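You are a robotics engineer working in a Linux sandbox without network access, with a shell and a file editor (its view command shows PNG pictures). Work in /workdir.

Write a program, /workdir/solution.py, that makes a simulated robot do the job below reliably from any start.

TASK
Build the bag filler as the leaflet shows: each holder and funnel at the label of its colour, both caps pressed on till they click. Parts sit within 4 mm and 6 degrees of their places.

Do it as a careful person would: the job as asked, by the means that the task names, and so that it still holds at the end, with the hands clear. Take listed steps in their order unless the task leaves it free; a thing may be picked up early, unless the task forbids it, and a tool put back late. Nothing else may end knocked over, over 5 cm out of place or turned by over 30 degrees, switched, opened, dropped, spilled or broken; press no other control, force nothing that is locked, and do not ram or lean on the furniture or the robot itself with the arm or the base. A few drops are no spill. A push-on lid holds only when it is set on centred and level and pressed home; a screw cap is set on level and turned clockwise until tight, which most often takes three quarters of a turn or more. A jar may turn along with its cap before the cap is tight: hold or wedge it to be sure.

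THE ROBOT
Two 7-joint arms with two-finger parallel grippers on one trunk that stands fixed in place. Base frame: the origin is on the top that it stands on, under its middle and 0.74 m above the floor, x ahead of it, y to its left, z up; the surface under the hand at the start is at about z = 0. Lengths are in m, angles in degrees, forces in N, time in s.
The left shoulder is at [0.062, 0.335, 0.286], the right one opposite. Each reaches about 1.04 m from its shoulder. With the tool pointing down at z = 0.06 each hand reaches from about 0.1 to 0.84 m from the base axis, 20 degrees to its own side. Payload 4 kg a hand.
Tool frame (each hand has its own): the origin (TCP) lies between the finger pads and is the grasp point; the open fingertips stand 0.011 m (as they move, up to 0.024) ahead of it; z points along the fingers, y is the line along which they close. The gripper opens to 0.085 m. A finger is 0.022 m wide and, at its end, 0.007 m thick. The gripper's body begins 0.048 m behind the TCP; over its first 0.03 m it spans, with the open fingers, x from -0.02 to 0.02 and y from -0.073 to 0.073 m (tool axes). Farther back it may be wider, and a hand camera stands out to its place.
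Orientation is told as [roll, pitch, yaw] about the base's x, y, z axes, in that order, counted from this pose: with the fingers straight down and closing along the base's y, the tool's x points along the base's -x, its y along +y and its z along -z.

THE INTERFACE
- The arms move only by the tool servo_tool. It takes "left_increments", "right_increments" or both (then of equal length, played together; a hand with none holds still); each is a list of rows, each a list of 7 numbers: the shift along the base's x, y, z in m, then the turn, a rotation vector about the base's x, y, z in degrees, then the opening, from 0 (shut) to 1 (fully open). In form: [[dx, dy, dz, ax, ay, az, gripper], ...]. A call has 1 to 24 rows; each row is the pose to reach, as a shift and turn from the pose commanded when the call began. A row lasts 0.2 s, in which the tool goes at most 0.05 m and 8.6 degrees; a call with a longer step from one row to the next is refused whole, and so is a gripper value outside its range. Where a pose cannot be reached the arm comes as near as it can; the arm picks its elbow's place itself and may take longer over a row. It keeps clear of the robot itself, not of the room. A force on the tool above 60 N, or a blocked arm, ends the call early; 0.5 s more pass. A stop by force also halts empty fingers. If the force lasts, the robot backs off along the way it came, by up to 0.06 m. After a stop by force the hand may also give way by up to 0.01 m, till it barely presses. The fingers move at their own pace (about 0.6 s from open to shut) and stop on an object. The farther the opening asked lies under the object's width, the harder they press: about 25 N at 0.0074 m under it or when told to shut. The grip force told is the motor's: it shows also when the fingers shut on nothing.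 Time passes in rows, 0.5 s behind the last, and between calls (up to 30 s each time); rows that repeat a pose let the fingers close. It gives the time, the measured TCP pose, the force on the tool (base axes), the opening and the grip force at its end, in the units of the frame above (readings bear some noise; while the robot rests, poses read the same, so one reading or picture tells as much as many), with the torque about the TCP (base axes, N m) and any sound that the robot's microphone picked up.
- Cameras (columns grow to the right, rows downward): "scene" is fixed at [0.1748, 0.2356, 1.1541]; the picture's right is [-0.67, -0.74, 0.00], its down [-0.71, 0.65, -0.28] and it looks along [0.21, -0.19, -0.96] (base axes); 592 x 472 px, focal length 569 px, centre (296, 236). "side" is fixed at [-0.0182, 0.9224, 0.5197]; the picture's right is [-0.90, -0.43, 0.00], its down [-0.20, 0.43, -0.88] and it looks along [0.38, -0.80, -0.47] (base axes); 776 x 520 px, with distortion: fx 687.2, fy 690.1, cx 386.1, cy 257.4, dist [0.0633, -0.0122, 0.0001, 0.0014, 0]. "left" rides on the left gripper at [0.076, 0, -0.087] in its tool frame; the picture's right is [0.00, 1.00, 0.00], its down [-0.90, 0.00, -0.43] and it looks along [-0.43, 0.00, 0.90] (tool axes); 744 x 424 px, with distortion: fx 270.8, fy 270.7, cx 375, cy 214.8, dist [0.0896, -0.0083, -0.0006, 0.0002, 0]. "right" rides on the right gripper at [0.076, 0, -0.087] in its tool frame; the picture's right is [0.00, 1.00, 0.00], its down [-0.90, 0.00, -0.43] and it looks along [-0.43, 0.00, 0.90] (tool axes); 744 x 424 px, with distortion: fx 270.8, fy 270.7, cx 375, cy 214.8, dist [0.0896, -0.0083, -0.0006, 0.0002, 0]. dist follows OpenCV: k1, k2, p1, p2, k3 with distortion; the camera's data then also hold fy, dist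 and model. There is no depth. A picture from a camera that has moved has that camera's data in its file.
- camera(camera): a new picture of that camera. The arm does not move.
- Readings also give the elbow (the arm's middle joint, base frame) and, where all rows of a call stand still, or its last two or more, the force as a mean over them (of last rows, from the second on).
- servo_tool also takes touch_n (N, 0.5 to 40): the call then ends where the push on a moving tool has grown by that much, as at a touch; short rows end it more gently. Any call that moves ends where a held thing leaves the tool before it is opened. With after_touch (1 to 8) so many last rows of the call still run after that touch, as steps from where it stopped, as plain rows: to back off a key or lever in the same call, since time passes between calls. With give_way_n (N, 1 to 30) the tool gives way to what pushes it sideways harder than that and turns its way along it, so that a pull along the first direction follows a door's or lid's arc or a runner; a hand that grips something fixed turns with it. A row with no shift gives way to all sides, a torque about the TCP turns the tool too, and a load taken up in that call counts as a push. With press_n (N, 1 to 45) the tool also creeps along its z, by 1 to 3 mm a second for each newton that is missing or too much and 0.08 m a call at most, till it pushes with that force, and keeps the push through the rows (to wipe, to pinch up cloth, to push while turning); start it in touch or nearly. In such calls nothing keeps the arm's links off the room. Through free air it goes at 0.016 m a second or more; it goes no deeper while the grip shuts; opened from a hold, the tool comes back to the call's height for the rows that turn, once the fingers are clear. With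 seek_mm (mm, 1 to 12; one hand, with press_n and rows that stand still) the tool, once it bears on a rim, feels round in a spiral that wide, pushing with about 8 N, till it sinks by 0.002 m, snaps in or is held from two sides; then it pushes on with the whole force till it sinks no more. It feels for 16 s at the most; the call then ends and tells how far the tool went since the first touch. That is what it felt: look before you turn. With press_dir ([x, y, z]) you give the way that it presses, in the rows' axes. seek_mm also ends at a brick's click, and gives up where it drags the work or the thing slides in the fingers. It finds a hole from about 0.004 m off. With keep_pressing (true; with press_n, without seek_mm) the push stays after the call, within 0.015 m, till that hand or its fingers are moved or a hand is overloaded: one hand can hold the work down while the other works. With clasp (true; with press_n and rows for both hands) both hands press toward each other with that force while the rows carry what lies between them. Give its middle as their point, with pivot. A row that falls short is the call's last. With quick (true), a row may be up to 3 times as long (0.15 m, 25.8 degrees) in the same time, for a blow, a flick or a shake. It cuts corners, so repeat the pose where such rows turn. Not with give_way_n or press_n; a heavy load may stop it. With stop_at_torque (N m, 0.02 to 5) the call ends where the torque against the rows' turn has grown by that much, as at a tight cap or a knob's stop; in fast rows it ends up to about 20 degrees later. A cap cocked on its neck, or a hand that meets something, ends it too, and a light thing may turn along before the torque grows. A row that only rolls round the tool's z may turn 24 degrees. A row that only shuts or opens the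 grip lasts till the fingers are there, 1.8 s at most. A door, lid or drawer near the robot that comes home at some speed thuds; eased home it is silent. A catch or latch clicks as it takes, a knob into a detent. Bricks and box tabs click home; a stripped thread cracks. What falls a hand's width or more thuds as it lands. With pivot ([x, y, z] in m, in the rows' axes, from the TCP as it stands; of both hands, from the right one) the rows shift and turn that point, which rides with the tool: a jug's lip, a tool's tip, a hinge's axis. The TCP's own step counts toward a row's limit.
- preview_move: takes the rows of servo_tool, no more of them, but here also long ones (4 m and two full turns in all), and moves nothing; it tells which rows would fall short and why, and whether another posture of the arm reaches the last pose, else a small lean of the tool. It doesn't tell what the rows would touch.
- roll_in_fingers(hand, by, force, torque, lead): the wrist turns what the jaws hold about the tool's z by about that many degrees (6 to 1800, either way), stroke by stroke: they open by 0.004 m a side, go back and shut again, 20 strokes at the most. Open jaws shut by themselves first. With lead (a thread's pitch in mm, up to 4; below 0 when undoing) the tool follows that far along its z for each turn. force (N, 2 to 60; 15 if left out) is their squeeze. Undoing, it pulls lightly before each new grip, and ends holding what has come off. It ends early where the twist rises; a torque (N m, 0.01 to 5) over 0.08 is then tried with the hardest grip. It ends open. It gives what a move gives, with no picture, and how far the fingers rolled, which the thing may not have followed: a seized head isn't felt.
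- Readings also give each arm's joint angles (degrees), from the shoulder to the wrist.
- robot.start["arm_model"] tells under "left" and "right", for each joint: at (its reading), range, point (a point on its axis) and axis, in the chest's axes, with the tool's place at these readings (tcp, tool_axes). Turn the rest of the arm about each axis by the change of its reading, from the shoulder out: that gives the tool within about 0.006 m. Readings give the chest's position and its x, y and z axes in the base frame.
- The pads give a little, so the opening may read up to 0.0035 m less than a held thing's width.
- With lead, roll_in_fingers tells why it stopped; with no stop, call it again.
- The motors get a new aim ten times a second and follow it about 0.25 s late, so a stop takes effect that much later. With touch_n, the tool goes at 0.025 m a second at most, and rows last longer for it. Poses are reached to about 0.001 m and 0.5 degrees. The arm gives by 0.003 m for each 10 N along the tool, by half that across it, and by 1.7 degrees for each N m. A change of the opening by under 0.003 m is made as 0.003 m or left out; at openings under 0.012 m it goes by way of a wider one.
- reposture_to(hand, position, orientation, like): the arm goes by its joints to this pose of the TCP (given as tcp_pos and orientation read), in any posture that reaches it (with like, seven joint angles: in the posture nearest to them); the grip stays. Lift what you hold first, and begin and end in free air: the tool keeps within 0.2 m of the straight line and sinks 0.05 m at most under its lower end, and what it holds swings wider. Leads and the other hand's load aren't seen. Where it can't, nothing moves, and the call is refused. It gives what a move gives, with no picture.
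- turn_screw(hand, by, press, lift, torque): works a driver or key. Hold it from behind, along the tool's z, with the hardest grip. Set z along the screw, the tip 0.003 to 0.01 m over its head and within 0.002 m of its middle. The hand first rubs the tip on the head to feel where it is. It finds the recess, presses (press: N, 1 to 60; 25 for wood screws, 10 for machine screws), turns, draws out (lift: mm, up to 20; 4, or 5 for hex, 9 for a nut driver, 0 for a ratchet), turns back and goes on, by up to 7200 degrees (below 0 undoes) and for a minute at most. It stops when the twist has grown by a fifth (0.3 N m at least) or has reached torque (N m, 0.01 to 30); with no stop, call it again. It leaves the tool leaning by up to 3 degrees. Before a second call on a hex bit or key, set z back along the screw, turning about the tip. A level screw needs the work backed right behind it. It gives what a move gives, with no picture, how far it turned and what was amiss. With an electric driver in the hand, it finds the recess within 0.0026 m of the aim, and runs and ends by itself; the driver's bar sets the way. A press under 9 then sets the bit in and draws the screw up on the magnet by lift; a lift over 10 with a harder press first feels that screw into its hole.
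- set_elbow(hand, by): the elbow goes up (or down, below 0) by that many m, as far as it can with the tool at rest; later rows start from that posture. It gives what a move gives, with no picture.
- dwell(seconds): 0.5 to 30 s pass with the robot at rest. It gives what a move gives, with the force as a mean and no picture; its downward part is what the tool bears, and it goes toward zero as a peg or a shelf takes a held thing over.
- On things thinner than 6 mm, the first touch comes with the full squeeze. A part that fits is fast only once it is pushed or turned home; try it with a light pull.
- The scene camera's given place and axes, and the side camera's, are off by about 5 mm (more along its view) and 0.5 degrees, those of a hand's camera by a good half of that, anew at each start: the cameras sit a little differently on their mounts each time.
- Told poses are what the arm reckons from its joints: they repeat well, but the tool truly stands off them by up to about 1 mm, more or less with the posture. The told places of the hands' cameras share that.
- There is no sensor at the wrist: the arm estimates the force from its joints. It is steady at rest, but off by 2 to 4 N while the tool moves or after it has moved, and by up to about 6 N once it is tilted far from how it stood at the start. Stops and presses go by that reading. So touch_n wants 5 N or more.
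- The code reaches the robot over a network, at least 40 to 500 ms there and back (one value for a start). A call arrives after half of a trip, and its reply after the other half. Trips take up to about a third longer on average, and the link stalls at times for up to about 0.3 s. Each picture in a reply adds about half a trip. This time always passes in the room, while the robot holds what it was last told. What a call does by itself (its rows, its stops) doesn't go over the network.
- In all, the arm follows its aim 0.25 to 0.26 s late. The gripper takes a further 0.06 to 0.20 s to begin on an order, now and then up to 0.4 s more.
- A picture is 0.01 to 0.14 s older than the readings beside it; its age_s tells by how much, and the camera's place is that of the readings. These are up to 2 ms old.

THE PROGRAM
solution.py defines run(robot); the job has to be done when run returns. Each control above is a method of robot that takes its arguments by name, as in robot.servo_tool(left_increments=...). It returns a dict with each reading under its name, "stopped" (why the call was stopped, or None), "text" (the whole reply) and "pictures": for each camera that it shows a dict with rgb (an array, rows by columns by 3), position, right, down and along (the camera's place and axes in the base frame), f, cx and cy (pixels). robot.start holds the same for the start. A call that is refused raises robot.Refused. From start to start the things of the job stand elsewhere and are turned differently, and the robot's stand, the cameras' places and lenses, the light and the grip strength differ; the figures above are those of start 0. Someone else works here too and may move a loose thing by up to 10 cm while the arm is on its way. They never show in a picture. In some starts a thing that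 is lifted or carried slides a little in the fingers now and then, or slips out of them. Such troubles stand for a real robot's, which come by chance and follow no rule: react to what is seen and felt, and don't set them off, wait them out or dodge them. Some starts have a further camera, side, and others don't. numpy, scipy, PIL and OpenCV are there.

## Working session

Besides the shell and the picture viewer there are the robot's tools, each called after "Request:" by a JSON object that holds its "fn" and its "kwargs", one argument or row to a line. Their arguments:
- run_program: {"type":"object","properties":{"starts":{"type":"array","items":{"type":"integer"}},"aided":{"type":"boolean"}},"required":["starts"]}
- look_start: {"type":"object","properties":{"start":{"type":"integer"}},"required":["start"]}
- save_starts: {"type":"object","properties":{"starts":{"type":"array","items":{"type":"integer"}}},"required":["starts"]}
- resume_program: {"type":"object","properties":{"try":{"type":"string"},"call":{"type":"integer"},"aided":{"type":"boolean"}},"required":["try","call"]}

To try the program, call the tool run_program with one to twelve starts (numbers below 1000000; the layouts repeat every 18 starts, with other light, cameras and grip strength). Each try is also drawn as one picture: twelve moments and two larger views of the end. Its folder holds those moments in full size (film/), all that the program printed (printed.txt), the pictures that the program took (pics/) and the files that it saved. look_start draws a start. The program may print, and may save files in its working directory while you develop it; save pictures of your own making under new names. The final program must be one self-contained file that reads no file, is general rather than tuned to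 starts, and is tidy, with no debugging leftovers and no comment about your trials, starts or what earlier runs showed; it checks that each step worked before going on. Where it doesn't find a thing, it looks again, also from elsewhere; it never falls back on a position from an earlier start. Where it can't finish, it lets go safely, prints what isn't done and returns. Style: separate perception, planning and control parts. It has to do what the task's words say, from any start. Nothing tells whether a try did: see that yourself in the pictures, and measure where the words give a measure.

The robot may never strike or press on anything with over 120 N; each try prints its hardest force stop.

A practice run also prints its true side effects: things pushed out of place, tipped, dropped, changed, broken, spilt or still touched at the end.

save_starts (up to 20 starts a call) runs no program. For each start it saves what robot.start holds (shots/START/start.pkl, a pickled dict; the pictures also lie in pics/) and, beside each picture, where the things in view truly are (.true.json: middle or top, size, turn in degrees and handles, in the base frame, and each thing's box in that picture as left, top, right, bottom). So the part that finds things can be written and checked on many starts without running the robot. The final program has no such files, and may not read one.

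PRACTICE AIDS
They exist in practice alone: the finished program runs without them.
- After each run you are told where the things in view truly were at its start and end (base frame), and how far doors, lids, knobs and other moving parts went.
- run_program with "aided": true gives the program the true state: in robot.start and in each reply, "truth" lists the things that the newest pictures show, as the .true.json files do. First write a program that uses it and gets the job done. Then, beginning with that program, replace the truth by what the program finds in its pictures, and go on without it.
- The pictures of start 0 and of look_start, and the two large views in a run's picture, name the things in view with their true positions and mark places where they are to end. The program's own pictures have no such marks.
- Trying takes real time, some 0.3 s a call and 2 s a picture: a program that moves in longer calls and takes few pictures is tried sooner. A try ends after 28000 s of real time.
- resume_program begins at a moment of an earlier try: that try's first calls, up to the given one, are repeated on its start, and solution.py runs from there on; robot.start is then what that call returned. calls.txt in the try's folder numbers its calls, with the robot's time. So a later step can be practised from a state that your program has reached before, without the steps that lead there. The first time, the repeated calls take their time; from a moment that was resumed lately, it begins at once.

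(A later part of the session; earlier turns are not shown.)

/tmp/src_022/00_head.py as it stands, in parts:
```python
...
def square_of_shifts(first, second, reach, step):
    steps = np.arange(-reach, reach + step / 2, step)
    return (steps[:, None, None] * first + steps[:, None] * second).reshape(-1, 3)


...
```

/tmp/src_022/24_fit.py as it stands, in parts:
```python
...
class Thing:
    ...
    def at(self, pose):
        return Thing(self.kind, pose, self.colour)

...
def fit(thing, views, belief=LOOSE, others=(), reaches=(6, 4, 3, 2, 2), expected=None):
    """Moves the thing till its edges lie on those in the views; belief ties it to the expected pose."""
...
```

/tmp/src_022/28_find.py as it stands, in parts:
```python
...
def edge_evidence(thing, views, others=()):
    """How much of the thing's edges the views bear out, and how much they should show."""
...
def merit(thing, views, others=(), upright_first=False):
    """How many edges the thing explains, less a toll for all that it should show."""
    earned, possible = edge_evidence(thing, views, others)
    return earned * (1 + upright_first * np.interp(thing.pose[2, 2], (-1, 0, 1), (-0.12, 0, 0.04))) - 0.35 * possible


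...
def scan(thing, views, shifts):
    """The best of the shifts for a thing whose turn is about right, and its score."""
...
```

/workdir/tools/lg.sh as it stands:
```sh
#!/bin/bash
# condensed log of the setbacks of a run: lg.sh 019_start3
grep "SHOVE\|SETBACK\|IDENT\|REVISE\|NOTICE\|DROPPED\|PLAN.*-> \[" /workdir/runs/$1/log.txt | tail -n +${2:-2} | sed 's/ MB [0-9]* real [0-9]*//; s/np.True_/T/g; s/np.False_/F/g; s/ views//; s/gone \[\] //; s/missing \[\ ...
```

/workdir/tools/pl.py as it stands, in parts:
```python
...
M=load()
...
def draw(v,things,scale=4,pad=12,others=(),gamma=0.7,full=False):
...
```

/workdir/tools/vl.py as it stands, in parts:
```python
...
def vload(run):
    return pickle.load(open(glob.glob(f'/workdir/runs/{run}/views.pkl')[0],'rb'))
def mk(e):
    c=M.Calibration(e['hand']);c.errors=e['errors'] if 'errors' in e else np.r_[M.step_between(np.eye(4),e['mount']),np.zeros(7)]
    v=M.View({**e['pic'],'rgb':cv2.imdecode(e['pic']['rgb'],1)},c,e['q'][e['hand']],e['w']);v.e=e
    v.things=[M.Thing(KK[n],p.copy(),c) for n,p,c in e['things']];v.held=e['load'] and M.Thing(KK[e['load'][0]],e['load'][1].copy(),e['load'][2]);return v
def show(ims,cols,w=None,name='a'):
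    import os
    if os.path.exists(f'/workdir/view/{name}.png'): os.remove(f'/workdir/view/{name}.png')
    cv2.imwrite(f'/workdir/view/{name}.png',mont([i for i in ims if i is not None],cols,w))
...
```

Request:
{"fn": "run_program", "kwargs": {
  "starts": [33,35,36,37,38,39],
  "aided": true
}}

```text
start 33: the program ran to its end; ended at 2684 s after 1148 calls; force stops 0; side effects: none; picture: runs/023_start33/film.png
truly, at the start (base frame, m): filler base middle [0.412, -0.002, 0.013], turned 80.0 degrees; upright middle [0.399, 0.471, 0.078], turned -86.0 degrees; upright middle [0.404, 0.396, 0.078], turned -86.0 degrees; funnel deck middle [0.341, 0.286, 0.021], turned 4.0 degrees; red bag holder middle [0.274, -0.446, 0.034], turned 116.0 degrees; red funnel middle [0.445, -0.33, 0.05], turned -90.0 degrees; stopper middle [0.308, -0.239, 0.047], turned -168.0 degrees; yellow bag holder middle [0.24, -0.242, 0.034], turned -90.0 degrees; yellow funnel middle [0.456, -0.464, 0.05], turned -55.0 degrees; stopper middle [0.272, -0.305, 0.047], turned -60.0 degrees; green bag holder middle [0.204, -0.33, 0.034], turned 34.0 degrees; green funnel middle [0.445, -0.242, 0.05], turned -90.0 degrees; stopper middle [0.379, -0.386, 0.047], turned -120.0 degrees; locking cap middle [0.275, 0.441, 0.018], turned -124.0 degrees; locking cap middle [0.333, 0.403, 0.018], turned -82.0 degrees; filler leaflet middle [0.62, 0.0, 0.133], turned -90.0 degrees
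truly, at the end (base frame, m): filler base middle [0.412, -0.002, 0.013], turned 80.0 degrees; upright middle [0.389, -0.138, 0.076], turned -100.0 degrees; upright middle [0.436, 0.134, 0.076], turned -100.0 degrees; funnel deck middle [0.412, -0.002, 0.129], turned -100.0 degrees; red bag holder middle [0.399, -0.082, 0.044], turned -100.0 degrees; red funnel middle [0.399, -0.08, 0.132], turned -48.0 degrees; stopper middle [0.412, -0.001, 0.16], turned 109.0 degrees; yellow bag holder middle [0.412, -0.001, 0.044], turned 81.0 degrees; yellow funnel middle [0.412, -0.001, 0.132], turned 7.0 degrees; stopper middle [0.426, 0.077, 0.16], turned -8.0 degrees; green bag holder middle [0.425, 0.077, 0.044], turned -100.0 degrees; green funnel middle [0.426, 0.078, 0.132], turned -54.0 degrees; stopper middle [0.398, -0.08, 0.16], turned -82.0 degrees; locking cap middle [0.389, -0.138, 0.144], turned 16.0 degrees; locking cap middle [0.436, 0.134, 0.144], turned -121.0 degrees; funnel board middle [0.35, -0.33, 0.012], turned -90.0 degrees
Setback: the deck has slipped out of the left hand.
Setback: the cap has slipped out of the left hand.
Setback: the stopper has slipped out of the left hand.
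Setback: the stopper has slipped out of the right hand.
Setback: the stopper has slipped out of the right hand.
Setback: the right arm found no way.
Setback: the right arm found no way.
Setback: the stopper has slipped out of the right hand.
Setback: the stopper has slipped out of the right hand.
Setback: the stopper isn't between the fingers.
Setback: the stopper isn't between the fingers.
Setback: the stopper isn't between the fingers.
The bag filler is built.
calls 1148 views 268 cpu 590 real 2064 MB 409

start 35: the program ran to its end; ended at 3683 s after 1503 calls; force stops 0; side effects: none; picture: runs/023_start35/film.png
truly, at the start (base frame, m): filler base middle [0.387, 0.106, 0.013], turned -69.0 degrees; upright middle [0.42, 0.525, 0.078], turned -90.0 degrees; upright middle [0.42, 0.45, 0.078], turned -90.0 degrees; funnel deck middle [0.35, 0.345, 0.021], turned 0.0 degrees; red bag holder middle [0.21, -0.308, 0.034], turned -30.0 degrees; red funnel middle [0.55, -0.25, 0.023], turned 129.0 degrees; stopper middle [0.287, -0.232, 0.047], turned -85.0 degrees; yellow bag holder middle [0.203, -0.146, 0.034], turned -67.0 degrees; yellow funnel middle [0.502, -0.35, 0.05], turned -38.0 degrees; stopper middle [0.383, -0.297, 0.047], turned -109.0 degrees; green bag holder middle [0.24, -0.23, 0.034], turned -90.0 degrees; green funnel middle [0.466, -0.124, 0.05], turned 8.0 degrees; stopper middle [0.328, -0.379, 0.039], turned -112.0 degrees; locking cap middle [0.436, 0.562, 0.018], turned 133.0 degrees; locking cap middle [0.416, 0.491, 0.018], turned -148.0 degrees; funnel board middle [0.35, -0.23, 0.012], turned -90.0 degrees
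truly, at the end (base frame, m): filler base middle [0.387, 0.106, 0.013], turned -69.0 degrees; upright middle [0.436, -0.023, 0.076], turned -69.0 degrees; upright middle [0.337, 0.235, 0.076], turned -69.0 degrees; funnel deck middle [0.387, 0.107, 0.129], turned -69.0 degrees; red bag holder middle [0.358, 0.181, 0.044], turned -69.0 degrees; red funnel middle [0.359, 0.182, 0.132], turned 171.0 degrees; stopper middle [0.415, 0.033, 0.16], turned -64.0 degrees; yellow bag holder middle [0.387, 0.106, 0.044], turned -70.0 degrees; yellow funnel middle [0.388, 0.108, 0.132], turned -40.0 degrees; stopper middle [0.359, 0.183, 0.16], turned 170.0 degrees; green bag holder middle [0.416, 0.031, 0.044], turned 111.0 degrees; green funnel middle [0.415, 0.032, 0.132], turned -178.0 degrees; stopper middle [0.388, 0.107, 0.16], turned -31.0 degrees; locking cap middle [0.436, -0.023, 0.144], turned -123.0 degrees; locking cap middle [0.337, 0.235, 0.144], turned 168.0 degrees; funnel board middle [0.35, -0.23, 0.012], turned -90.0 degrees
Setback: the holder has slipped out of the left hand.
Setback: the holder has slipped out of the left hand.
Setback: the upright has slipped out of the left hand.
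Setback: the cap isn't between the fingers.
Setback: the cap has slipped out of the left hand.
Setback: the cap has slipped out of the left hand.
Setback: the cap is not as it was seen before.
Setback: the cap doesn't sit right in its place.
Setback: the funnel has slipped out of the left hand.
Setback: the funnel has slipped out of the right hand.
Setback: something near the funnel seems to have been moved.
Setback: the funnel has slipped out of the left hand.
Setback: the stopper has slipped out of the left hand.
Setback: the stopper doesn't sit right in its place.
Setback: the stopper has slipped out of the right hand.
Setback: the stopper has not been gripped properly.
The bag filler is built.
calls 1503 views 317 cpu 657 real 2559 MB 400

start 36: the program ran to its end; ended at 2137 s after 882 calls; force stops 0; side effects: none; picture: runs/023_start36/film.png
truly, at the start (base frame, m): filler base middle [0.311, 0.022, 0.013], turned -154.0 degrees; upright middle [0.429, 0.523, 0.078], turned -87.0 degrees; upright middle [0.433, 0.448, 0.078], turned -87.0 degrees; funnel deck middle [0.369, 0.339, 0.021], turned 3.0 degrees; red bag holder middle [0.178, -0.361, 0.032], turned 162.0 degrees; red funnel middle [0.445, -0.28, 0.05], turned -90.0 degrees; stopper middle [0.371, -0.22, 0.047], turned 149.0 degrees; yellow bag holder middle [0.268, -0.153, 0.034], turned 94.0 degrees; yellow funnel middle [0.474, -0.411, 0.05], turned -32.0 degrees; stopper middle [0.377, -0.401, 0.047], turned 105.0 degrees; green bag holder middle [0.177, -0.281, 0.032], turned -143.0 degrees; green funnel middle [0.46, -0.147, 0.05], turned -177.0 degrees; stopper middle [0.292, -0.382, 0.047], turned 25.0 degrees; locking cap middle [0.181, 0.417, 0.01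], turned -152.0 degrees; locking cap middle [0.325, 0.445, 0.018], turned 8.0 degrees; filler leaflet middle [0.62, 0.05, 0.133], turned -90.0 degrees
truly, at the end (base frame, m): filler base middle [0.311, 0.022, 0.013], turned -154.0 degrees; upright middle [0.187, -0.038, 0.076], turned -154.0 degrees; upright middle [0.436, 0.082, 0.076], turned -154.0 degrees; funnel deck middle [0.312, 0.022, 0.129], turned 25.0 degrees; red bag holder middle [0.384, 0.056, 0.044], turned 25.0 degrees; red funnel middle [0.384, 0.057, 0.132], turned -4.0 degrees; stopper middle [0.384, 0.057, 0.16], turned -145.0 degrees; yellow bag holder middle [0.311, 0.022, 0.044], turned 25.0 degrees; yellow funnel middle [0.312, 0.023, 0.132], turned -7.0 degrees; stopper middle [0.312, 0.023, 0.16], turned -179.0 degrees; green bag holder middle [0.24, -0.013, 0.044], turned -154.0 degrees; green funnel middle [0.24, -0.012, 0.132], turned -106.0 degrees; stopper middle [0.24, -0.012, 0.16], turned 90.0 degrees; locking cap middle [0.187, -0.038, 0.144], turned 138.0 degrees; locking cap middle [0.436, 0.082, 0.144], turned -51.0 degrees; funnel board middle [0.35, -0.28, 0.012], turned -90.0 degrees
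Setback: the funnel has slipped out of the left hand.
Setback: the funnel has slipped out of the right hand.
Setback: the stopper has slipped out of the left hand.
Setback: the stopper has slipped out of the right hand.
The bag filler is built.
calls 882 views 201 cpu 387 real 1597 MB 404

start 37: the program ran to its end; ended at 2141 s after 908 calls; force stops 0; side effects: none; picture: runs/023_start37/film.png
truly, at the start (base frame, m): filler base middle [0.284, 0.156, 0.013], turned 34.0 degrees; upright middle [0.385, 0.581, 0.078], turned -84.0 degrees; upright middle [0.394, 0.506, 0.078], turned -84.0 degrees; funnel deck middle [0.336, 0.394, 0.021], turned 6.0 degrees; red bag holder middle [0.193, -0.261, 0.034], turned -113.0 degrees; red funnel middle [0.432, -0.172, 0.05], turned -90.0 degrees; stopper middle [0.415, -0.237, 0.047], turned -36.0 degrees; yellow bag holder middle [0.263, -0.046, 0.034], turned 25.0 degrees; yellow funnel middle [0.321, -0.305, 0.05], turned 42.0 degrees; stopper middle [0.491, -0.322, 0.039], turned -127.0 degrees; green bag holder middle [0.218, -0.157, 0.034], turned -47.0 degrees; green funnel middle [0.438, -0.044, 0.05], turned 126.0 degrees; stopper middle [0.496, -0.122, 0.047], turned -148.0 degrees; locking cap middle [0.224, 0.598, 0.018], turned -47.0 degrees; locking cap middle [0.191, 0.516, 0.018], turned 112.0 degrees; filler leaflet middle [0.621, 0.153, 0.133], turned -91.0 degrees
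truly, at the end (base frame, m): filler base middle [0.284, 0.156, 0.013], turned 34.0 degrees; upright middle [0.17, 0.079, 0.076], turned -146.0 degrees; upright middle [0.398, 0.233, 0.076], turned -146.0 degrees; funnel deck middle [0.285, 0.156, 0.129], turned 34.0 degrees; red bag holder middle [0.218, 0.111, 0.044], turned 34.0 degrees; red funnel middle [0.219, 0.111, 0.132], turned 71.0 degrees; stopper middle [0.352, 0.202, 0.16], turned -22.0 degrees; yellow bag holder middle [0.284, 0.156, 0.044], turned 34.0 degrees; yellow funnel middle [0.286, 0.156, 0.132], turned 107.0 degrees; stopper middle [0.219, 0.112, 0.16], turned -64.0 degrees; green bag holder middle [0.351, 0.201, 0.044], turned 34.0 degrees; green funnel middle [0.352, 0.201, 0.132], turned -152.0 degrees; stopper middle [0.286, 0.156, 0.16], turned -108.0 degrees; locking cap middle [0.17, 0.079, 0.145], turned 172.0 degrees; locking cap middle [0.399, 0.234, 0.145], turned 44.0 degrees; filler frame board middle [0.326, 0.479, 0.011], turned -84.0 degrees
Setback: the holder has slipped out of the left hand.
Setback: the holder has slipped out of the left hand.
Setback: the funnel has slipped out of the right hand.
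Setback: the funnel has slipped out of the left hand.
Setback: the red funnel would not go in.
Setback: the red funnel would not go in.
Setback: the stopper has slipped out of the right hand.
The bag filler is built.
calls 908 views 199 cpu 353 real 1707 MB 321

start 38: the program ran to its end; ended at 3220 s after 1291 calls; force stops 0; side effects: none; picture: runs/023_start38/film.png
truly, at the start (base frame, m): filler base middle [0.309, 0.108, 0.013], turned -95.0 degrees; upright middle [0.37, 0.525, 0.078], turned -90.0 degrees; upright middle [0.37, 0.45, 0.078], turned -90.0 degrees; funnel deck middle [0.3, 0.345, 0.021], turned 0.0 degrees; red bag holder middle [0.227, -0.323, 0.034], turned 171.0 degrees; red funnel middle [0.395, -0.23, 0.05], turned -90.0 degrees; stopper middle [0.231, -0.108, 0.047], turned -157.0 degrees; yellow bag holder middle [0.153, -0.125, 0.034], turned -45.0 degrees; yellow funnel middle [0.42, -0.347, 0.05], turned 96.0 degrees; stopper middle [0.529, -0.209, 0.013], turned 126.0 degrees; green bag holder middle [0.172, -0.247, 0.034], turned -161.0 degrees; green funnel middle [0.395, -0.142, 0.05], turned -90.0 degrees; stopper middle [0.308, -0.305, 0.047], turned 157.0 degrees; locking cap middle [0.189, 0.576, 0.013], turned 84.0 degrees; locking cap middle [0.32, 0.491, 0.018], turned 97.0 degrees; funnel board middle [0.3, -0.23, 0.012], turned -90.0 degrees
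truly, at the end (base frame, m): filler base middle [0.309, 0.108, 0.013], turned -95.0 degrees; upright middle [0.321, 0.245, 0.076], turned -95.0 degrees; upright middle [0.297, -0.03, 0.076], turned -95.0 degrees; funnel deck middle [0.31, 0.108, 0.129], turned -95.0 degrees; red bag holder middle [0.316, 0.187, 0.044], turned 85.0 degrees; red funnel middle [0.317, 0.187, 0.132], turned -52.0 degrees; stopper middle [0.303, 0.028, 0.16], turned -132.0 degrees; yellow bag holder middle [0.309, 0.108, 0.044], turned 84.0 degrees; yellow funnel middle [0.31, 0.109, 0.132], turned 148.0 degrees; stopper middle [0.317, 0.187, 0.16], turned -113.0 degrees; green bag holder middle [0.302, 0.028, 0.044], turned 85.0 degrees; green funnel middle [0.302, 0.028, 0.132], turned -32.0 degrees; stopper middle [0.31, 0.109, 0.16], turned 108.0 degrees; locking cap middle [0.297, -0.03, 0.144], turned -58.0 degrees; locking cap middle [0.321, 0.245, 0.144], turned 46.0 degrees; filler frame board middle [0.3, 0.43, 0.011], turned -90.0 degrees
Setback: the holder isn't between the fingers.
Setback: the holder has slipped out of the right hand.
Setback: the holder has slipped out of the left hand.
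Setback: the upright has slipped out of the left hand.
Setback: the upright has slipped out of the left hand.
Setback: something near the deck seems to have been moved.
Setback: the funnel has slipped out of the right hand.
Setback: the funnel has slipped out of the right hand.
Setback: the stopper has slipped out of the right hand.
Setback: the right hand doesn't get where it should.
The bag filler is built.
calls 1291 views 259 cpu 784 real 2384 MB 410

start 39: the program ran to its end; ended at 2520 s after 1070 calls; force stops 0; side effects: none; picture: runs/023_start39/film.png
truly, at the start (base frame, m): filler base middle [0.288, 0.03, 0.013], turned -172.0 degrees; upright middle [0.377, 0.477, 0.078], turned -85.0 degrees; upright middle [0.384, 0.403, 0.078], turned -85.0 degrees; funnel deck middle [0.324, 0.292, 0.021], turned 5.0 degrees; red bag holder middle [0.191, -0.335, 0.034], turned 23.0 degrees; red funnel middle [0.486, -0.236, 0.05], turned -126.0 degrees; stopper middle [0.272, -0.152, 0.047], turned -3.0 degrees; yellow bag holder middle [0.212, -0.167, 0.034], turned -86.0 degrees; yellow funnel middle [0.48, -0.34, 0.05], turned -12.0 degrees; stopper middle [0.405, -0.319, 0.047], turned -114.0 degrees; green bag holder middle [0.231, -0.24, 0.034], turned 76.0 degrees; green funnel middle [0.368, -0.153, 0.05], turned 108.0 degrees; stopper middle [0.218, -0.464, 0.013], turned 37.0 degrees; locking cap middle [0.208, 0.491, 0.018], turned -160.0 degrees; locking cap middle [0.19, 0.406, 0.018], turned -13.0 degrees; filler leaflet middle [0.612, 0.086, 0.133], turned -89.0 degrees
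truly, at the end (base frame, m): filler base middle [0.288, 0.03, 0.013], turned -172.0 degrees; upright middle [0.424, 0.05, 0.076], turned -172.0 degrees; upright middle [0.151, 0.01, 0.076], turned -172.0 degrees; funnel deck middle [0.288, 0.03, 0.129], turned 8.0 degrees; red bag holder middle [0.366, 0.041, 0.044], turned 9.0 degrees; red funnel middle [0.367, 0.042, 0.132], turned -83.0 degrees; stopper middle [0.209, 0.019, 0.16], turned 20.0 degrees; yellow bag holder middle [0.288, 0.03, 0.044], turned -172.0 degrees; yellow funnel middle [0.288, 0.03, 0.132], turned 36.0 degrees; stopper middle [0.288, 0.03, 0.16], turned -100.0 degrees; green bag holder middle [0.209, 0.018, 0.044], turned 9.0 degrees; green funnel middle [0.209, 0.019, 0.132], turned 148.0 degrees; stopper middle [0.366, 0.041, 0.16], turned 107.0 degrees; locking cap middle [0.424, 0.05, 0.144], turned 120.0 degrees; locking cap middle [0.151, 0.01, 0.144], turned 133.0 degrees; funnel board middle [0.327, -0.248, 0.012], turned -86.0 degrees
Setback: the holder has slipped out of the left hand.
Setback: the holder has slipped out of the right hand.
Setback: something near the holder seems to have been moved.
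Setback: something near the holder seems to have been moved.
Setback: the upright has slipped out of the left hand.
Setback: the funnel has slipped out of the right hand.
Setback: the funnel has slipped out of the right hand.
Setback: the stopper has slipped out of the right hand.
Setback: the stopper has slipped out of the right hand.
Setback: something near the stopper seems to have been moved.
Setback: something near the stopper seems to have been moved.
The bag filler is built.
calls 1070 views 242 cpu 573 real 2082 MB 330
```

```bash
cd /workdir; tools/lg.sh 023_start33 2 190 | tail -n 44; echo; grep -n -B16 -A2 "would not go in" runs/023_start37/log.txt | cut -c1-210 | head -60
```

```text
REVISE 4 cpu 6 new [('deck', [0.315, 0.033, 0.005], 0.8, 'err[-0.0, 0.6, 0.0] tilt 0.0/0 dyaw 0.2', False)] 
DROPPED cap [508.1, 168.0, 150.6]
SETBACK the cap has slipped out of the left hand
REVISE 3 cpu 3 new [('cap', [0.509, 0.175, 0.01], 0.8, 'err[-0.3, 0.9, -0.5] tilt 0.0/0', False)] 
PLAN call 454 SHOVE cap [0.509 0.175 0.01 ] left tilt 20 [0.0, 55.0] cpu 3
IDENT cap True 4 [0.509 0.224 0.01 ] sup 0.81 err[-0.1, 0.0, -0.5] tilt 0.0/0 cpu 2
DROPPED stopper [323.8, -104.8, 172.2]
SETBACK the stopper has slipped out of the left hand
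REVISE 3 cpu 19 new [('stopper', [0.301, -0.056, 0.013], 0.54, 'err[-0.2, 0.9, 0.5] tilt 95.3/97', T)] 
IDENT stopper True 4 [ 0.301 -0.057  0.013] sup 0.59 err[-0.3, 0.4, 0.2] tilt 96.6/97 cpu 9
DROPPED stopper [398.6, -211.6, 143.4]
SETBACK the stopper has slipped out of the right hand
REVISE 3 cpu 3 new [('stopper', [0.42, -0.279, 0.022], 0.7, 'err[0.7, 0.3, 0.6] tilt 97.2/97', False)] 
IDENT stopper True 4 [ 0.42  -0.278  0.021] sup 0.71 err[0.7, 0.8, 0.1] tilt 96.4/97 cpu 2
SETBACK the stopper has slipped out of the right hand
REVISE 3 cpu 9 new [('stopper', [0.435, -0.295, 0.022], 0.45, 'err[-0.1, -1.1, 0.9] tilt 97.6/97', T)] 
IDENT stopper True 4 [ 0.436 -0.294  0.021] sup 0.67 err[0.7, -0.3, 0.1] tilt 96.4/97 cpu 2
PLAN call 760 white stopper [ 0.436 -0.294  0.021] -> [ 0.388 -0.528  0.039] right grip 5 tilts 36/60 cpu 7
SETBACK the right arm found no way
IDENT stopper True 4 [ 0.436 -0.294  0.021] sup 0.65 err[0.9, -0.2, 0.1] tilt 96.3/97 cpu 2
PLAN call 790 white stopper [ 0.436 -0.294  0.021] -> [ 0.388 -0.528  0.039] right grip 5 tilts 36/60 cpu 8
SETBACK the right arm found no way
IDENT stopper True 4 [ 0.436 -0.294  0.021] sup 0.66 err[1.2, 0.5, 0.1] tilt 96.4/97 cpu 2
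PLAN call 824 white stopper [ 0.436 -0.294  0.021] -> [ 0.388 -0.528  0.039] right grip 5 tilts 51/45 cpu 7
SETBACK the stopper has slipped out of the right hand
REVISE 3 cpu 14 new [('stopper', [0.391, -0.189, 0.019], 0.43, 'err[-1.3, 0.7, 1.1] tilt 98.2/104', T)] 
REVISE 21 cpu 26 new [('stopper', [0.392, -0.189, 0.018], 0.68, 'err[0.4, 0.6, -0.1] tilt 104.1/104', True)] 
IDENT stopper True 4 [ 0.392 -0.19   0.018] sup 0.63 err[0.0, 0.4, -0.1] tilt 104.1/104 cpu 2
PLAN call 918 white stopper [ 0.392 -0.19   0.018] -> [0.244 0.    0.013] right grip 5 tilts 16/23 cpu 13
SETBACK the stopper has slipped out of the right hand
REVISE 3 cpu 11 new [('stopper', [0.39, -0.19, 0.021], 0.53, 'err[0.4, 1.5, 3.1] tilt 96.1/104', T)] 
IDENT stopper True 4 [ 0.391 -0.192  0.018] sup 0.67 err[0.6, 0.4, -0.2] tilt 104.0/104 cpu 11
PLAN call 944 white stopper [ 0.391 -0.192  0.018] -> [0.244 0.    0.013] right grip 5 tilts 8/9 cpu 14
SETBACK the stopper isn't between the fingers
IDENT stopper True 4 [ 0.391 -0.191  0.018] sup 0.66 err[0.8, 0.9, -0.1] tilt 104.1/104 cpu 2
PLAN call 972 white stopper [ 0.391 -0.191  0.018] -> [0.244 0.    0.013] right grip 5 tilts 8/9 cpu 13
SETBACK the stopper isn't between the fingers
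IDENT stopper True 4 [ 0.391 -0.191  0.018] sup 0.63 err[0.8, 0.8, -0.2] tilt 103.9/104 cpu 2
PLAN call 995 white stopper [ 0.391 -0.191  0.018] -> [0.244 0.    0.013] right grip 5 tilts 8/9 cpu 13
SETBACK the stopper isn't between the fingers
REVISE 18 cpu 24 new [('stopper', [0.391, -0.191, 0.018], 0.63, 'err[0.8, 0.6, -0.3] tilt 103.8/104', True)] 
IDENT stopper True 4 [ 0.391 -0.191  0.018] sup 0.69 err[0.8, 1.0, -0.1] tilt 104.1/104 cpu 3
PLAN call 1071 white stopper [ 0.391 -0.191  0.018] -> [0.244 0.    0.013] right grip 5 tilts 16/23 cpu 13
IDENT stopper True 4 [ 0.241 -0.002  0.014] sup 0.63 err[0.0, 0.4, 0.9] tilt 97.7/97 cpu 2

745-   590 servo r 24 {'touch_n': 6.0} t1354 [218.4, 109.3, 215.5] F [-1.8, 0.0, 3.2] w 58.2 TOUCH 
746-   591 servo r 10 {'press_n': 9, 'press_dir': [0, 0, -1], 'seek_mm': 5} t1371 [220.0, 114.3, 215.5] F [-3.4, -1.9, 9.5] w 58.2  {'the right tool went since the first touch': [0.0018, 0.0048, 0.0003]}
747-   592 servo r 2  t1372 [220.2, 113.0, 215.8] F [-2.1, -0.2, 4.5] w 58.2  
748-   593 servo r 3 {'touch_n': 12.0} t1374 [220.3, 112.7, 220.3] F [-1.5, -0.7, 1.5] w 58.2  
749-   594 servo r 2  t1375 [218.7, 108.6, 220.4] F [-0.6, -1.1, 2.3] w 58.2  
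750-   595 LOOK r view 135 _lined_up
751-      inhand funnel 0.69 moved [-0.1, -0.3, -0.0] 0.0 err[-1.9, -1.0, -0.4] tilt 0.6/1
752-      followed deck 0.57 moved [5.2, 3.1, 0.0] 0.1 err[9.9, 6.4, 0.0] tilt 0.1/0 dyaw 0.3
753-   596 servo r 3  t1377 [218.4, 108.2, 240.9] F [0.2, 2.0, -0.3] w 58.2  
754-      lowered mean z 242 -> 241 11 20
755-   597 servo r 7  t1380 [226.8, 109.7, 241.1] F [-1.0, -1.7, 0.9] w 58.2  
756-   598 servo r 3  t1381 [226.7, 110.1, 220.8] F [0.4, -0.1, 2.0] w 58.2  
757-   599 servo r 24 {'touch_n': 6.0} t1383 [227.1, 110.2, 215.9] F [1.6, -0.4, 3.4] w 58.2 TOUCH 
758-   600 servo r 10 {'press_n': 9, 'press_dir': [0, 0, -1], 'seek_mm': 5} t1400 [222.2, 111.8, 215.8] F [3.5, -1.9, 10.0] w 58.2  {'the right tool went since the first touch': [-0.0047, 0.0015, -0.0002]}
759-   601 servo r 2  t1401 [221.6, 111.2, 215.9] F [2.4, -0.1, 5.8] w 58.2  
760-   602 servo r 3 {'touch_n': 12.0} t1402 [221.9, 110.1, 220.0] F [1.7, -0.8, 2.5] w 58.2  
761:SETBACK the red funnel would not go in
762-   603 servo r 8 {'touch_n': 12.0} t1405 [221.4, 110.4, 249.9] F [2.9, 0.5, 2.7] w 58.2  
763-      lowered mean z 174 -> 174 30 30
--
850-      inhand funnel 0.72 moved [0.5, 0.1, 0.0] 0.1 err[0.1, -0.6, 1.5] tilt 0.1/0
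851-      followed deck 0.47 moved [-0.1, -0.6, -0.0] 0.1 err[8.3, 5.7, 0.0] tilt 0.1/0 dyaw 0.3
852-   676 servo r 2  t1580 [225.6, 108.9, 222.7] F [1.1, 0.0, 1.3] w 58.2  
853-   677 servo r 24 {'touch_n': 6.0} t1582 [226.5, 109.4, 217.3] F [1.0, 1.7, 4.2] w 58.2 TOUCH 
854-   678 servo r 10 {'press_n': 9, 'press_dir': [0, 0, -1], 'seek_mm': 5} t1599 [227.9, 114.4, 217.8] F [-1.8, 2.2, 10.5] w 58.2  {'the right tool went since the first touch': [0.0015, 0.0049, 0.0004]}
855-   679 servo r 2  t1600 [229.9, 112.7, 217.7] F [1.0, 1.2, 6.7] w 58.2  
856-   680 servo r 3 {'touch_n': 12.0} t1602 [230.3, 112.5, 220.6] F [1.9, 0.3, 2.4] w 58.2  
857-   681 servo r 2  t1603 [225.8, 108.6, 220.5] F [2.5, 0.6, 2.7] w 58.2  
858-   682 LOOK r view 147 _lined_up
859-      inhand funnel 0.74 moved [0.5, 0.1, 0.0] 0.1 err[0.3, 0.1, 1.3] tilt 0.1/0
860-      followed deck 0.5 moved [-0.3, -0.3, -0.0] 0.1 err[8.0, 5.4, 0.0] tilt 0.1/0 dyaw 0.3
861-   683 servo r 2  t1606 [226.0, 108.8, 221.5] F [2.2, 0.2, 2.5] w 58.2  
862-   684 servo r 24 {'touch_n': 6.0} t1607 [225.5, 108.3, 217.4] F [1.1, 0.5, 4.4] w 58.2 TOUCH 
863-   685 servo r 10 {'press_n': 9, 'press_dir': [0, 0, -1], 'seek_mm': 5} t1624 [227.8, 114.0, 217.5] F [-3.4, 1.4, 11.0] w 58.2  {'the right tool went since the first touch': [0.001, 0.0048, 0.0003]}
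864-   686 servo r 2  t1626 [228.9, 112.7, 217.6] F [0.5, 2.1, 6.0] w 58.2  
865-   687 servo r 3 {'touch_n': 12.0} t1627 [229.7, 112.1, 221.6] F [1.4, 1.7, 3.6] w 58.2  
866:SETBACK the red funnel would not go in
867-   688 servo r 8 {'touch_n': 12.0} t1629 [229.1, 112.2, 251.3] F [0.9, -0.5, 2.7] w 58.2  
868-      lowered mean z 274 -> 220 50 88
```

```bash
cd /workdir && sed -n '660,745p' runs/023_start37/log.txt | grep -v "servo\|lowered\|repos" | cut -c1-210; echo ...;  sed -n '762,960p' runs/023_start37/log.txt | grep -v "servo\|lowered\|repos" | cut -c1-210
```

```text
   527 LOOK l view 122 views_from
   529 LOOK l view 123 views_from
   531 LOOK l view 124 views_from
IDENT funnel True 4 views [0.343 0.027 0.023] sup 0.74 err[-0.1, 0.4, 0.2] tilt 77.7/77 cpu 3
REVISE 7 views cpu 1 gone [] new [] missing []
PLAN call 531 yellow funnel [ 0.322 -0.305  0.05 ] -> yellow funnel right grip 0 tilts 0/0 cpu 2 MB 321 real 1076
   539 LOOK r view 125 take
      followed funnel 0.72 moved [-0.3, 0.1, 0.1] 0.1 err[0.4, 0.0, -0.1] tilt 0.1/0
   542 LOOK r view 126 _grasp
      followed funnel 0.7 moved [-0.3, -0.2, 0.2] 0.0 err[0.1, -0.2, 0.1] tilt 0.1/0
   549 LOOK r view 127 _lined_up
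      inhand funnel 0.68 moved [0.3, -0.2, 0.0] 0.0 err[-0.5, 0.3, -0.7] tilt 0.2/0
      followed deck 0.64 moved [-0.3, -0.1, -0.0] 0.0 err[-0.3, 0.2, 0.1] tilt 0.1/0 dyaw 0.2
   551 LOOK r view 128 _lined_up
      inhand funnel 0.66 moved [0.3, -0.1, -0.0] 0.0 err[-0.5, -0.1, -0.3] tilt 0.1/0
      followed deck 0.66 moved [0.1, 0.0, -0.0] 0.0 err[-0.2, 0.2, 0.0] tilt 0.1/0 dyaw 0.2
   558 LOOK r view 129 confirm
      followed funnel 0.8 moved [0.3, 0.7, 0.0] 0.2 err[0.1, 0.9, -0.1] tilt 0.2/0
PLAN call 558 red funnel [0.343 0.027 0.023] -> red funnel right grip 0 tilts 33/45 cpu 1 MB 321 real 1116
   561 LOOK r view 130 take
      followed funnel 0.67 moved [0.1, 0.0, -0.1] 0.2 err[0.0, 0.5, 0.0] tilt 77.8/77
   564 LOOK r view 131 _grasp
      followed funnel 0.73 moved [-0.3, -0.2, -0.1] 0.2 err[-0.3, 0.3, -0.1] tilt 77.9/77
   577 LOOK r view 132 _lined_up
      inhand funnel 0.74 moved [0.5, -0.2, 0.0] 0.1 err[-1.2, -0.2, -0.1] tilt 0.0/1
      followed deck 0.6 moved [0.5, 0.2, -0.0] 0.0 err[0.2, 0.3, 0.0] tilt 0.1/0 dyaw 0.2
   579 LOOK r view 133 _lined_up
      inhand funnel 0.76 moved [-0.2, -0.2, -0.0] 0.0 err[-1.2, -0.7, -0.3] tilt 0.1/1
      followed deck 0.63 moved [4.5, 3.1, 0.0] 0.0 err[4.7, 3.5, 0.0] tilt 0.1/0 dyaw 0.1
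   588 LOOK r view 134 _lined_up
      inhand funnel 0.73 moved [-0.0, -0.4, -0.0] 0.0 err[-1.4, -0.8, -0.1] tilt 0.1/1
      followed deck 0.61 moved [-0.1, -0.1, -0.0] 0.1 err[4.7, 3.3, 0.0] tilt 0.1/0 dyaw 0.2
...
   605 LOOK r view 136 _lined_up
      inhand funnel 0.64 moved [-0.0, -0.3, 0.6] 0.0 err[-0.8, 0.4, 1.1] tilt 77.8/77
   611 LOOK r view 137 put
      followed funnel 0.71 moved [0.3, 0.0, -0.1] 0.1 err[-0.0, 0.3, -0.2] tilt 78.0/77
   622 LOOK l view 138 views_from
   624 LOOK l view 139 views_from
   626 LOOK l view 140 views_from
   628 LOOK l view 141 views_from
IDENT funnel True 4 views [0.343 0.028 0.023] sup 0.77 err[-0.0, 0.8, 0.1] tilt 77.5/77 cpu 3
REVISE 4 views cpu 0 gone [] new [] missing []
PLAN call 628 red funnel [0.343 0.028 0.023] -> red funnel right grip 0 tilts 33/45 cpu 1 MB 321 real 1279
   640 LOOK r view 142 take
      followed funnel 0.69 moved [0.5, -0.3, -0.1] 0.2 err[0.5, 0.5, -0.1] tilt 77.6/77
   643 LOOK r view 143 _grasp
      followed funnel 0.74 moved [-0.4, -0.4, -0.2] 0.3 err[0.1, 0.1, -0.2] tilt 77.8/77
   650 LOOK r view 144 _lined_up
      inhand funnel 0.77 moved [0.6, 0.3, 0.1] 0.1 err[-0.2, 0.2, 0.1] tilt 0.4/0
      followed deck 0.49 moved [-0.2, -0.1, -0.0] 0.1 err[8.7, 6.3, 0.0] tilt 0.1/0 dyaw 0.4
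   668 LOOK r view 145 _lined_up
      inhand funnel 0.71 moved [0.3, 0.3, 0.0] 0.1 err[0.4, -0.7, 1.1] tilt 0.1/0
      followed deck 0.48 moved [-0.3, -1.0, -0.0] 0.0 err[8.4, 5.3, 0.0] tilt 0.1/0 dyaw 0.4
   675 LOOK r view 146 _lined_up
      inhand funnel 0.72 moved [0.5, 0.1, 0.0] 0.1 err[0.1, -0.6, 1.5] tilt 0.1/0
      followed deck 0.47 moved [-0.1, -0.6, -0.0] 0.1 err[8.3, 5.7, 0.0] tilt 0.1/0 dyaw 0.3
   682 LOOK r view 147 _lined_up
      inhand funnel 0.74 moved [0.5, 0.1, 0.0] 0.1 err[0.3, 0.1, 1.3] tilt 0.1/0
      followed deck 0.5 moved [-0.3, -0.3, -0.0] 0.1 err[8.0, 5.4, 0.0] tilt 0.1/0 dyaw 0.3
SETBACK the red funnel would not go in
   694 LOOK r view 148 _lined_up
      inhand funnel 0.68 moved [0.0, -0.3, 0.5] 0.0 err[0.1, -0.0, 1.0] tilt 78.0/78
   700 LOOK r view 149 put
      followed funnel 0.72 moved [0.2, -0.2, -0.1] 0.3 err[-0.7, -0.1, -0.3] tilt 77.8/77
   708 LOOK l view 150 views_from
   710 LOOK l view 151 views_from
   712 LOOK l view 152 views_from
   714 LOOK l view 153 views_from
IDENT funnel True 4 views [0.343 0.027 0.023] sup 0.75 err[-0.6, 0.1, 0.1] tilt 77.5/77 cpu 3
REVISE 4 views cpu 0 gone [] new [] missing []
PLAN call 714 red funnel [0.343 0.027 0.023] -> red funnel right grip 0 tilts 33/45 cpu 2 MB 321 real 1448
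   724 LOOK r view 154 take
      followed funnel 0.67 moved [0.5, 0.2, -0.1] 0.1 err[-0.1, 0.3, -0.0] tilt 77.6/77
   727 LOOK r view 155 _grasp
      followed funnel 0.72 moved [-0.5, -1.0, -0.2] 0.2 err[-0.6, -0.7, -0.3] tilt 77.9/77
   734 LOOK r view 156 _lined_up
      inhand funnel 0.76 moved [0.1, 0.6, 0.1] 0.0 err[-0.1, -0.5, -0.4] tilt 0.3/0
      followed deck 0.65 moved [-7.5, -4.7, -0.0] 0.1 err[0.5, -0.4, -0.0] tilt 0.1/0 dyaw 0.2
   736 LOOK r view 157 _lined_up
      inhand funnel 0.76 moved [0.2, 0.5, 0.1] 0.0 err[0.2, -0.2, -0.1] tilt 0.1/0
      followed deck 0.63 moved [-0.5, -0.2, 0.0] 0.0 err[0.1, -0.6, 0.0] tilt 0.1/0 dyaw 0.2
   743 LOOK r view 158 confirm
      followed funnel 0.81 moved [0.3, 0.2, 0.1] 0.1 err[0.2, -0.4, 0.0] tilt 0.1/0
   747 LOOK l view 159 views_from
   749 LOOK l view 160 views_from
   752 LOOK r view 161 views_from
   754 LOOK r view 162 views_from
REVISE 4 views cpu 1 gone [] new [] missing []
REVIEW funnel 1.5/0 sup 0.79 err[-0.7, -0.1, -0.0] tilt 0.2/0
REVIEW funnel 1.3/1 sup 0.77 err[0.1, 0.2, -0.1] tilt 0.6/0
PLAN call 754 white stopper [ 0.497 -0.122  0.047] -> stopper of the yellow funnel right grip 0 tilts 0/0 cpu 1 MB 321 real 1513
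   763 LOOK r view 163 take
```

```bash
cd /workdir/tools && export OMP_NUM_THREADS=1 && cat > t_b.py <<'E'
from vl import *
E=vload('023_start37');ims=[]
for i in (133,135):
    v=mk(E[i]);deck=[t for t in v.things if t.kind is M.DECK][0];others=[t for t in v.things if t is not deck]+[v.held]
    seen=deck.at(M.scan(deck,[v],M.square_of_shifts(M.X,M.Y,0.006,0.001))[1])
    plain=M.fit(deck.at(deck.pose),[v],M.STANDING,others,(4,3,2,2));jump=M.fit(seen,[v],M.STANDING,others,(4,3,2,2),deck.pose)
    for t in (plain,jump):
        print(i,np.round((t.middle-deck.middle)*1000,1),np.round(M.edge_evidence(t,[v],others),1),round(M.merit(t,[v],others),1))
        ims.append(draw(v,[t],scale=1.2,others=others,full=True))
show(ims[:2],1)
E
python3 t_b.py
```

```text
133 [-0.2 -0.  -0. ] [ 71.8 116. ] 31.2
133 [4.5 3.1 0. ] [ 74.2 117. ] 33.3
135 [ 0.4 -0.2 -0. ] [ 71.1 116. ] 30.5
135 [5.2 3.1 0. ] [ 82.4 140.2] 33.3
```

View /workdir/view/a.png

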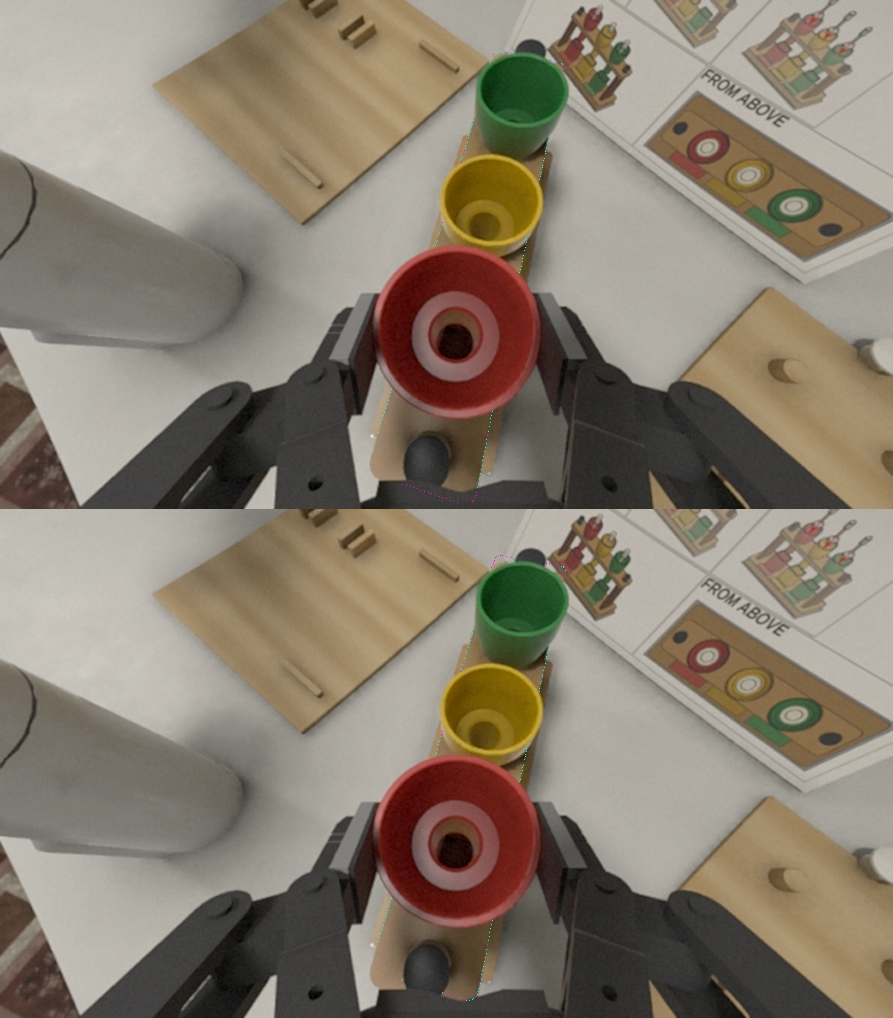

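```bash
cd /workdir && cat src/20_view.py src/30_room.py
```

```text
# ======================================================================================================
# Perception: pictures
# ======================================================================================================

DIRECTIONS = 8
MATERIALS = (*COLOURS, "brown", "black", "white")
PALM_SPHERES = [(0.006, y, -0.068, 0.013) for y in (-0.024, -0.012, 0, 0.012, 0.024)]


class Calibration:
    """The errors in what one arm tells: of its camera's place (a step) and of its joints' zeros (radians)."""

    def __init__(self, hand):
        self.arm, self.errors = Kinematics(hand), np.zeros(13)

    def drift(self, posture):
        """The small move that takes a told pose of the hand to the true one."""
        return self.arm.tool(posture + np.degrees(self.errors[6:])) @ inverse(self.arm.tool(posture))


class View:
    """A picture of a hand's camera, taken in that posture and with that opening."""

    def __init__(self, picture, calibration, posture, opening):
        self.rgb = np.asarray(picture["rgb"], np.uint8)
        axes = Rotation.from_matrix(np.column_stack([picture[name] for name in ("right", "down", "along")]))
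        self.told, self.calibration, self.posture = frame(*axes.as_matrix().T, picture["position"]), calibration, posture
        self.focal = np.array([picture["f"], picture.get("fy", picture["f"])])
        self.centre = np.array([picture["cx"], picture["cy"]])
        self.lens = picture.get("dist", np.zeros(5))
        spheres = gripper_spheres(opening)
        self.gripper = np.vstack([spheres[spheres[:, 2] > -0.088], PALM_SPHERES])
        self.tool = self.pose = None
        self.correct()

    def correct(self):
        """Works out the true poses of the tool and the camera."""
        mount = self.calibration.drift(self.posture) @ self.told
        self.tool, self.pose = mount @ inverse(CAMERA_MOUNT), mount @ nudged(np.eye(4), self.calibration.errors[:6])

    @property
    def eye(self):
        return self.pose[:3, 3]

    def shades(self):
        """Logarithms of the colours over the colour of the table, so that light and cast count little."""
        pixels = self.rgb[::4, ::4][self.open_pixels[::4, ::4] > 0] + np.float32(5)
        tints = np.ptp(np.log(pixels), axis=1)
        pixels = pixels[(tints < np.quantile(tints, 0.3) + 0.05)]
        white = np.median(pixels[pixels.sum(1) >= np.median(pixels.sum(1))], axis=0)
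        return np.log(self.rgb / white + 0.04)

    @cached_property
    def layers(self):
        """Maps, from 0 to 255, of the edges in each direction and of each material."""
        shades = self.shades()
        edges = edge_maps(shades)
        maps = [*edges, *material_maps(shades, edges.max(0))]
        return (255 * np.array(maps) * self.open_pixels).astype(np.uint8)

    def project(self, points):
        """Pixel places (column, row) of points; far off the picture for those that the camera cannot face."""
        x, y, depth = np.moveaxis(carry(inverse(self.pose), points), -1, 0)
        ahead = depth > 0.55 * np.hypot(x, y)
        depth = np.where(ahead, depth, 1.0)
        x, y = np.where(ahead, x / depth, -2.0), np.where(ahead, y / depth, -2.0)
        k1, k2, p1, p2, k3 = self.lens
        square = x * x + y * y
        radial = 1 + square * (k1 + square * (k2 + square * k3))
        return np.stack([x * radial + 2 * p1 * x * y + p2 * (square + 2 * x * x),
                         y * radial + p1 * (square + 2 * y * y) + 2 * p2 * x * y], -1) * self.focal + self.centre

    def framed(self, pixels, border=4):
        return ((pixels > border) & (pixels < np.array(self.rgb.shape[1::-1]) - 1 - border)).all(-1)

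    def past_gripper(self, points, margin=0.002):
        """Which points the hand's own fingers leave in sight."""
        rays, middles = points.reshape(-1, 3) - self.eye, carry(self.tool, self.gripper[:, :3]) - self.eye
        lengths = np.linalg.norm(rays, axis=1, keepdims=True)
        along = rays / lengths @ middles.T
        depth = (self.gripper[:, 3] + margin) ** 2 - (middles ** 2).sum(1) + along ** 2
        hidden = (depth > 0) & (along - np.sqrt(np.maximum(depth, 0)) < lengths)
        return ~hidden.any(1).reshape(points.shape[:-1])

    @cached_property
    def open_pixels(self):
        """A mask of the pixels that look past the gripper."""
        rows, columns = self.rgb.shape[:2]
        pixels = np.stack(np.meshgrid(np.arange(1.5, columns, 4), np.arange(1.5, rows, 4)), -1)
        rays = cv2.undistortPoints(((pixels - self.centre) / self.focal).reshape(-1, 1, 2), np.eye(3), self.lens)
        far = carry(self.pose, np.insert(rays[:, 0], 2, 1.0, axis=1)).reshape(*pixels.shape[:2], 3)
        mask = cv2.resize(self.past_gripper(far).astype(np.uint8), (columns, rows), interpolation=cv2.INTER_NEAREST)
        return cv2.erode(mask, np.ones((5, 5)), borderValue=0)

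    def lookup(self, image, points):
        """The image's values where the points show, and whether they show at all."""
        pixels = self.project(points)
        return sample(image, pixels), sample(self.open_pixels, pixels) > 0

    def material_at(self, material, points):
        values, shown = self.lookup(self.layers[DIRECTIONS + MATERIALS.index(material)], points)
        return values / 255, shown


def ramp(values, zero, one):
    return np.clip((values - zero) / (one - zero), 0, 1)


def material_maps(shades, edges):
    """How much each pixel looks like each of the materials."""
    red, green, blue = cv2.split(cv2.GaussianBlur(shades, (0, 0), 0.8))
    warm, sallow, light = red - green, green - blue, np.maximum(red, green)
    grey = ramp(np.hypot(warm, 0.6 * sallow), 0.15, 0.07)
    ruddy = warm - 0.7 * sallow
    reds, yellows = ramp(ruddy, 0.23, 0.38), ramp(sallow - warm, 0.3, 0.55) * ramp(warm, 0, 0.12)
    browns = np.maximum(ramp(light, -0.45, -0.8) * ramp(warm, 0.18, 0.28), ramp(ruddy, 0.06, 0.12) * ramp(warm, 0.1, 0.16))
    browns *= (1 - reds) * (1 - yellows)
    whites = grey * ramp(light, -0.9, -0.55) * ramp(cv2.GaussianBlur(edges, (0, 0), 3), 0.03, 0.25)
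    return reds, yellows, ramp(warm, -0.06, -0.2) * ramp(sallow, 0.05, 0.2), browns, grey * ramp(light, -0.6, -1), whites


def edge_maps(shades):
    """For each direction across an edge, how clearly such an edge runs at or next to each pixel."""
    smooth = cv2.GaussianBlur(np.logaddexp(shades, np.float32(-2)), (0, 0), 0.9)
    across, down = (cv2.Sobel(smooth, -1, dx, 1 - dx, scale=1 / 8) for dx in (1, 0))
    total, even, skew = (cv2.GaussianBlur(cv2.transform(product, np.ones((1, 3))), (0, 0), 0.9) for product in (
        across ** 2 + down ** 2, across ** 2 - down ** 2, 2 * across * down))
    strength = np.sqrt(np.hypot(even, skew))
    ridge = np.maximum(strength - cv2.GaussianBlur(strength, (0, 0), 2.5), 0) ** 2
    clear = ridge / (ridge + 0.012 ** 2)
    angles = 2 * np.pi * np.arange(DIRECTIONS, dtype=np.float32) / DIRECTIONS
    aligned = [np.maximum(even * np.cos(angle) + skew * np.sin(angle), 0) / (total + 1e-9) for angle in angles]
    return np.array([cv2.GaussianBlur(cv2.dilate(clear * share ** 2, np.ones((3, 3))), (0, 0), 1) for share in aligned])


def direction_of(normals):
    """Which of the edge maps holds edges with these normals (column, row)."""
    return np.round(np.arctan2(normals[..., 1], normals[..., 0]) / np.pi * DIRECTIONS).astype(int) % DIRECTIONS


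def sample(image, pixels):
    """The image's values at pixel places of any shape; zero outside."""
    flat = pixels.reshape(-1, 2).astype(np.float32)
    padded = np.resize(flat, (len(flat) // 512 + 1, 512, 2))
    values = cv2.remap(image, padded, None, cv2.INTER_LINEAR).reshape(-1, *image.shape[2:])
    return values[:len(flat)].reshape(pixels.shape[:-1] + image.shape[2:])


def ground_grid(xs, ys, z=0.0):
    return np.stack(np.broadcast_arrays(xs[:, None], ys[None], z), -1)


def find_wall(views, outward, span):
    """How far out the table meets a wall: a long straight step from light to dark. None if none shows."""
    offsets, along = np.arange(*span, 0.003), np.arange(-0.9, 0.9, 0.01)
    points = offsets[:, None, None] * outward + along[:, None] * np.cross(Z, outward)
    support = np.zeros((len(offsets) - 9, len(along)), bool)
    for view in views:
        shades, shown = view.lookup(view.shades(), points)
        runs = np.lib.stride_tricks.sliding_window_view(np.where(shown, shades.mean(-1), np.nan), 10, axis=0)
        step = runs[..., :4].min(-1) - runs[..., 6:].max(-1)
        support |= (step > 0.1) & (np.ptp(runs[..., :4], axis=-1) < step) & (np.ptp(shades[:-9], axis=-1) < 0.3)
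    lengths = ndimage.uniform_filter1d(support.sum(1) * 0.01, 3)
    return offsets[np.argmax(lengths)] + 0.0135 if lengths.max() > 0.1 else None


@dataclass
class Room:
    """The table between its back wall and its side wall, the shelf over it and the robot's own post."""
    back: float
    side: float

    @cached_property
    def post(self):
        return [box((-0.11, 0.075), (-0.055, 0.055), (0, 0.135)),
                Solid(shift(-0.085, 0, 0.44) @ turn(Y, -12.4), (0.03, 0.03, 0.33), 0.03)]

    @property
    def solids(self):
        far = (-1, 1.5)
        return [box(far, far, (-0.1, 0)), box((self.back - 0.372, 1), far, (0.657, 0.69)),
                box((self.back - 0.008, 1), far, (0, 1)), box(far, (-1, self.side + 0.008), (0, 1)), *self.post]

    @staticmethod
    def unseen(height):
        """The space in which things of that height may stand."""
        return [box((0.05, 0.75), (-0.7, 0.95), (0, BOARD_TOP + height))]

    @property
    def unseen_leaflet(self):
        """The space in which the leaflet may lean."""
        return [Solid(shift(self.back - 0.11, 0.12, 0.133) @ turn(Y, 36) @ shift(0.05), (0.055, 0.38, 0.165))]

    def has_table_at(self, points):
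        """Which points lie on or over free table."""
        x, y, z = np.moveaxis(points, -1, 0)
        free = (x > 0) & (x < self.back - 0.008) & (y > self.side + 0.008) & (y < self.side + 1.49) & (z >= 0)
        return free & (np.hypot(x - 0.06, np.abs(y) - 0.33) > 0.05) & ((x > 0.08) | (np.abs(y) > 0.06))


def read_room(views):
    """The room as the views show it; a wall that doesn't show is taken to be as near as it can be."""
    return Room(find_wall(views, X, (0.56, 0.9)) or 0.62, -(find_wall(views, -Y, (0.42, 0.95)) or 0.49))
```

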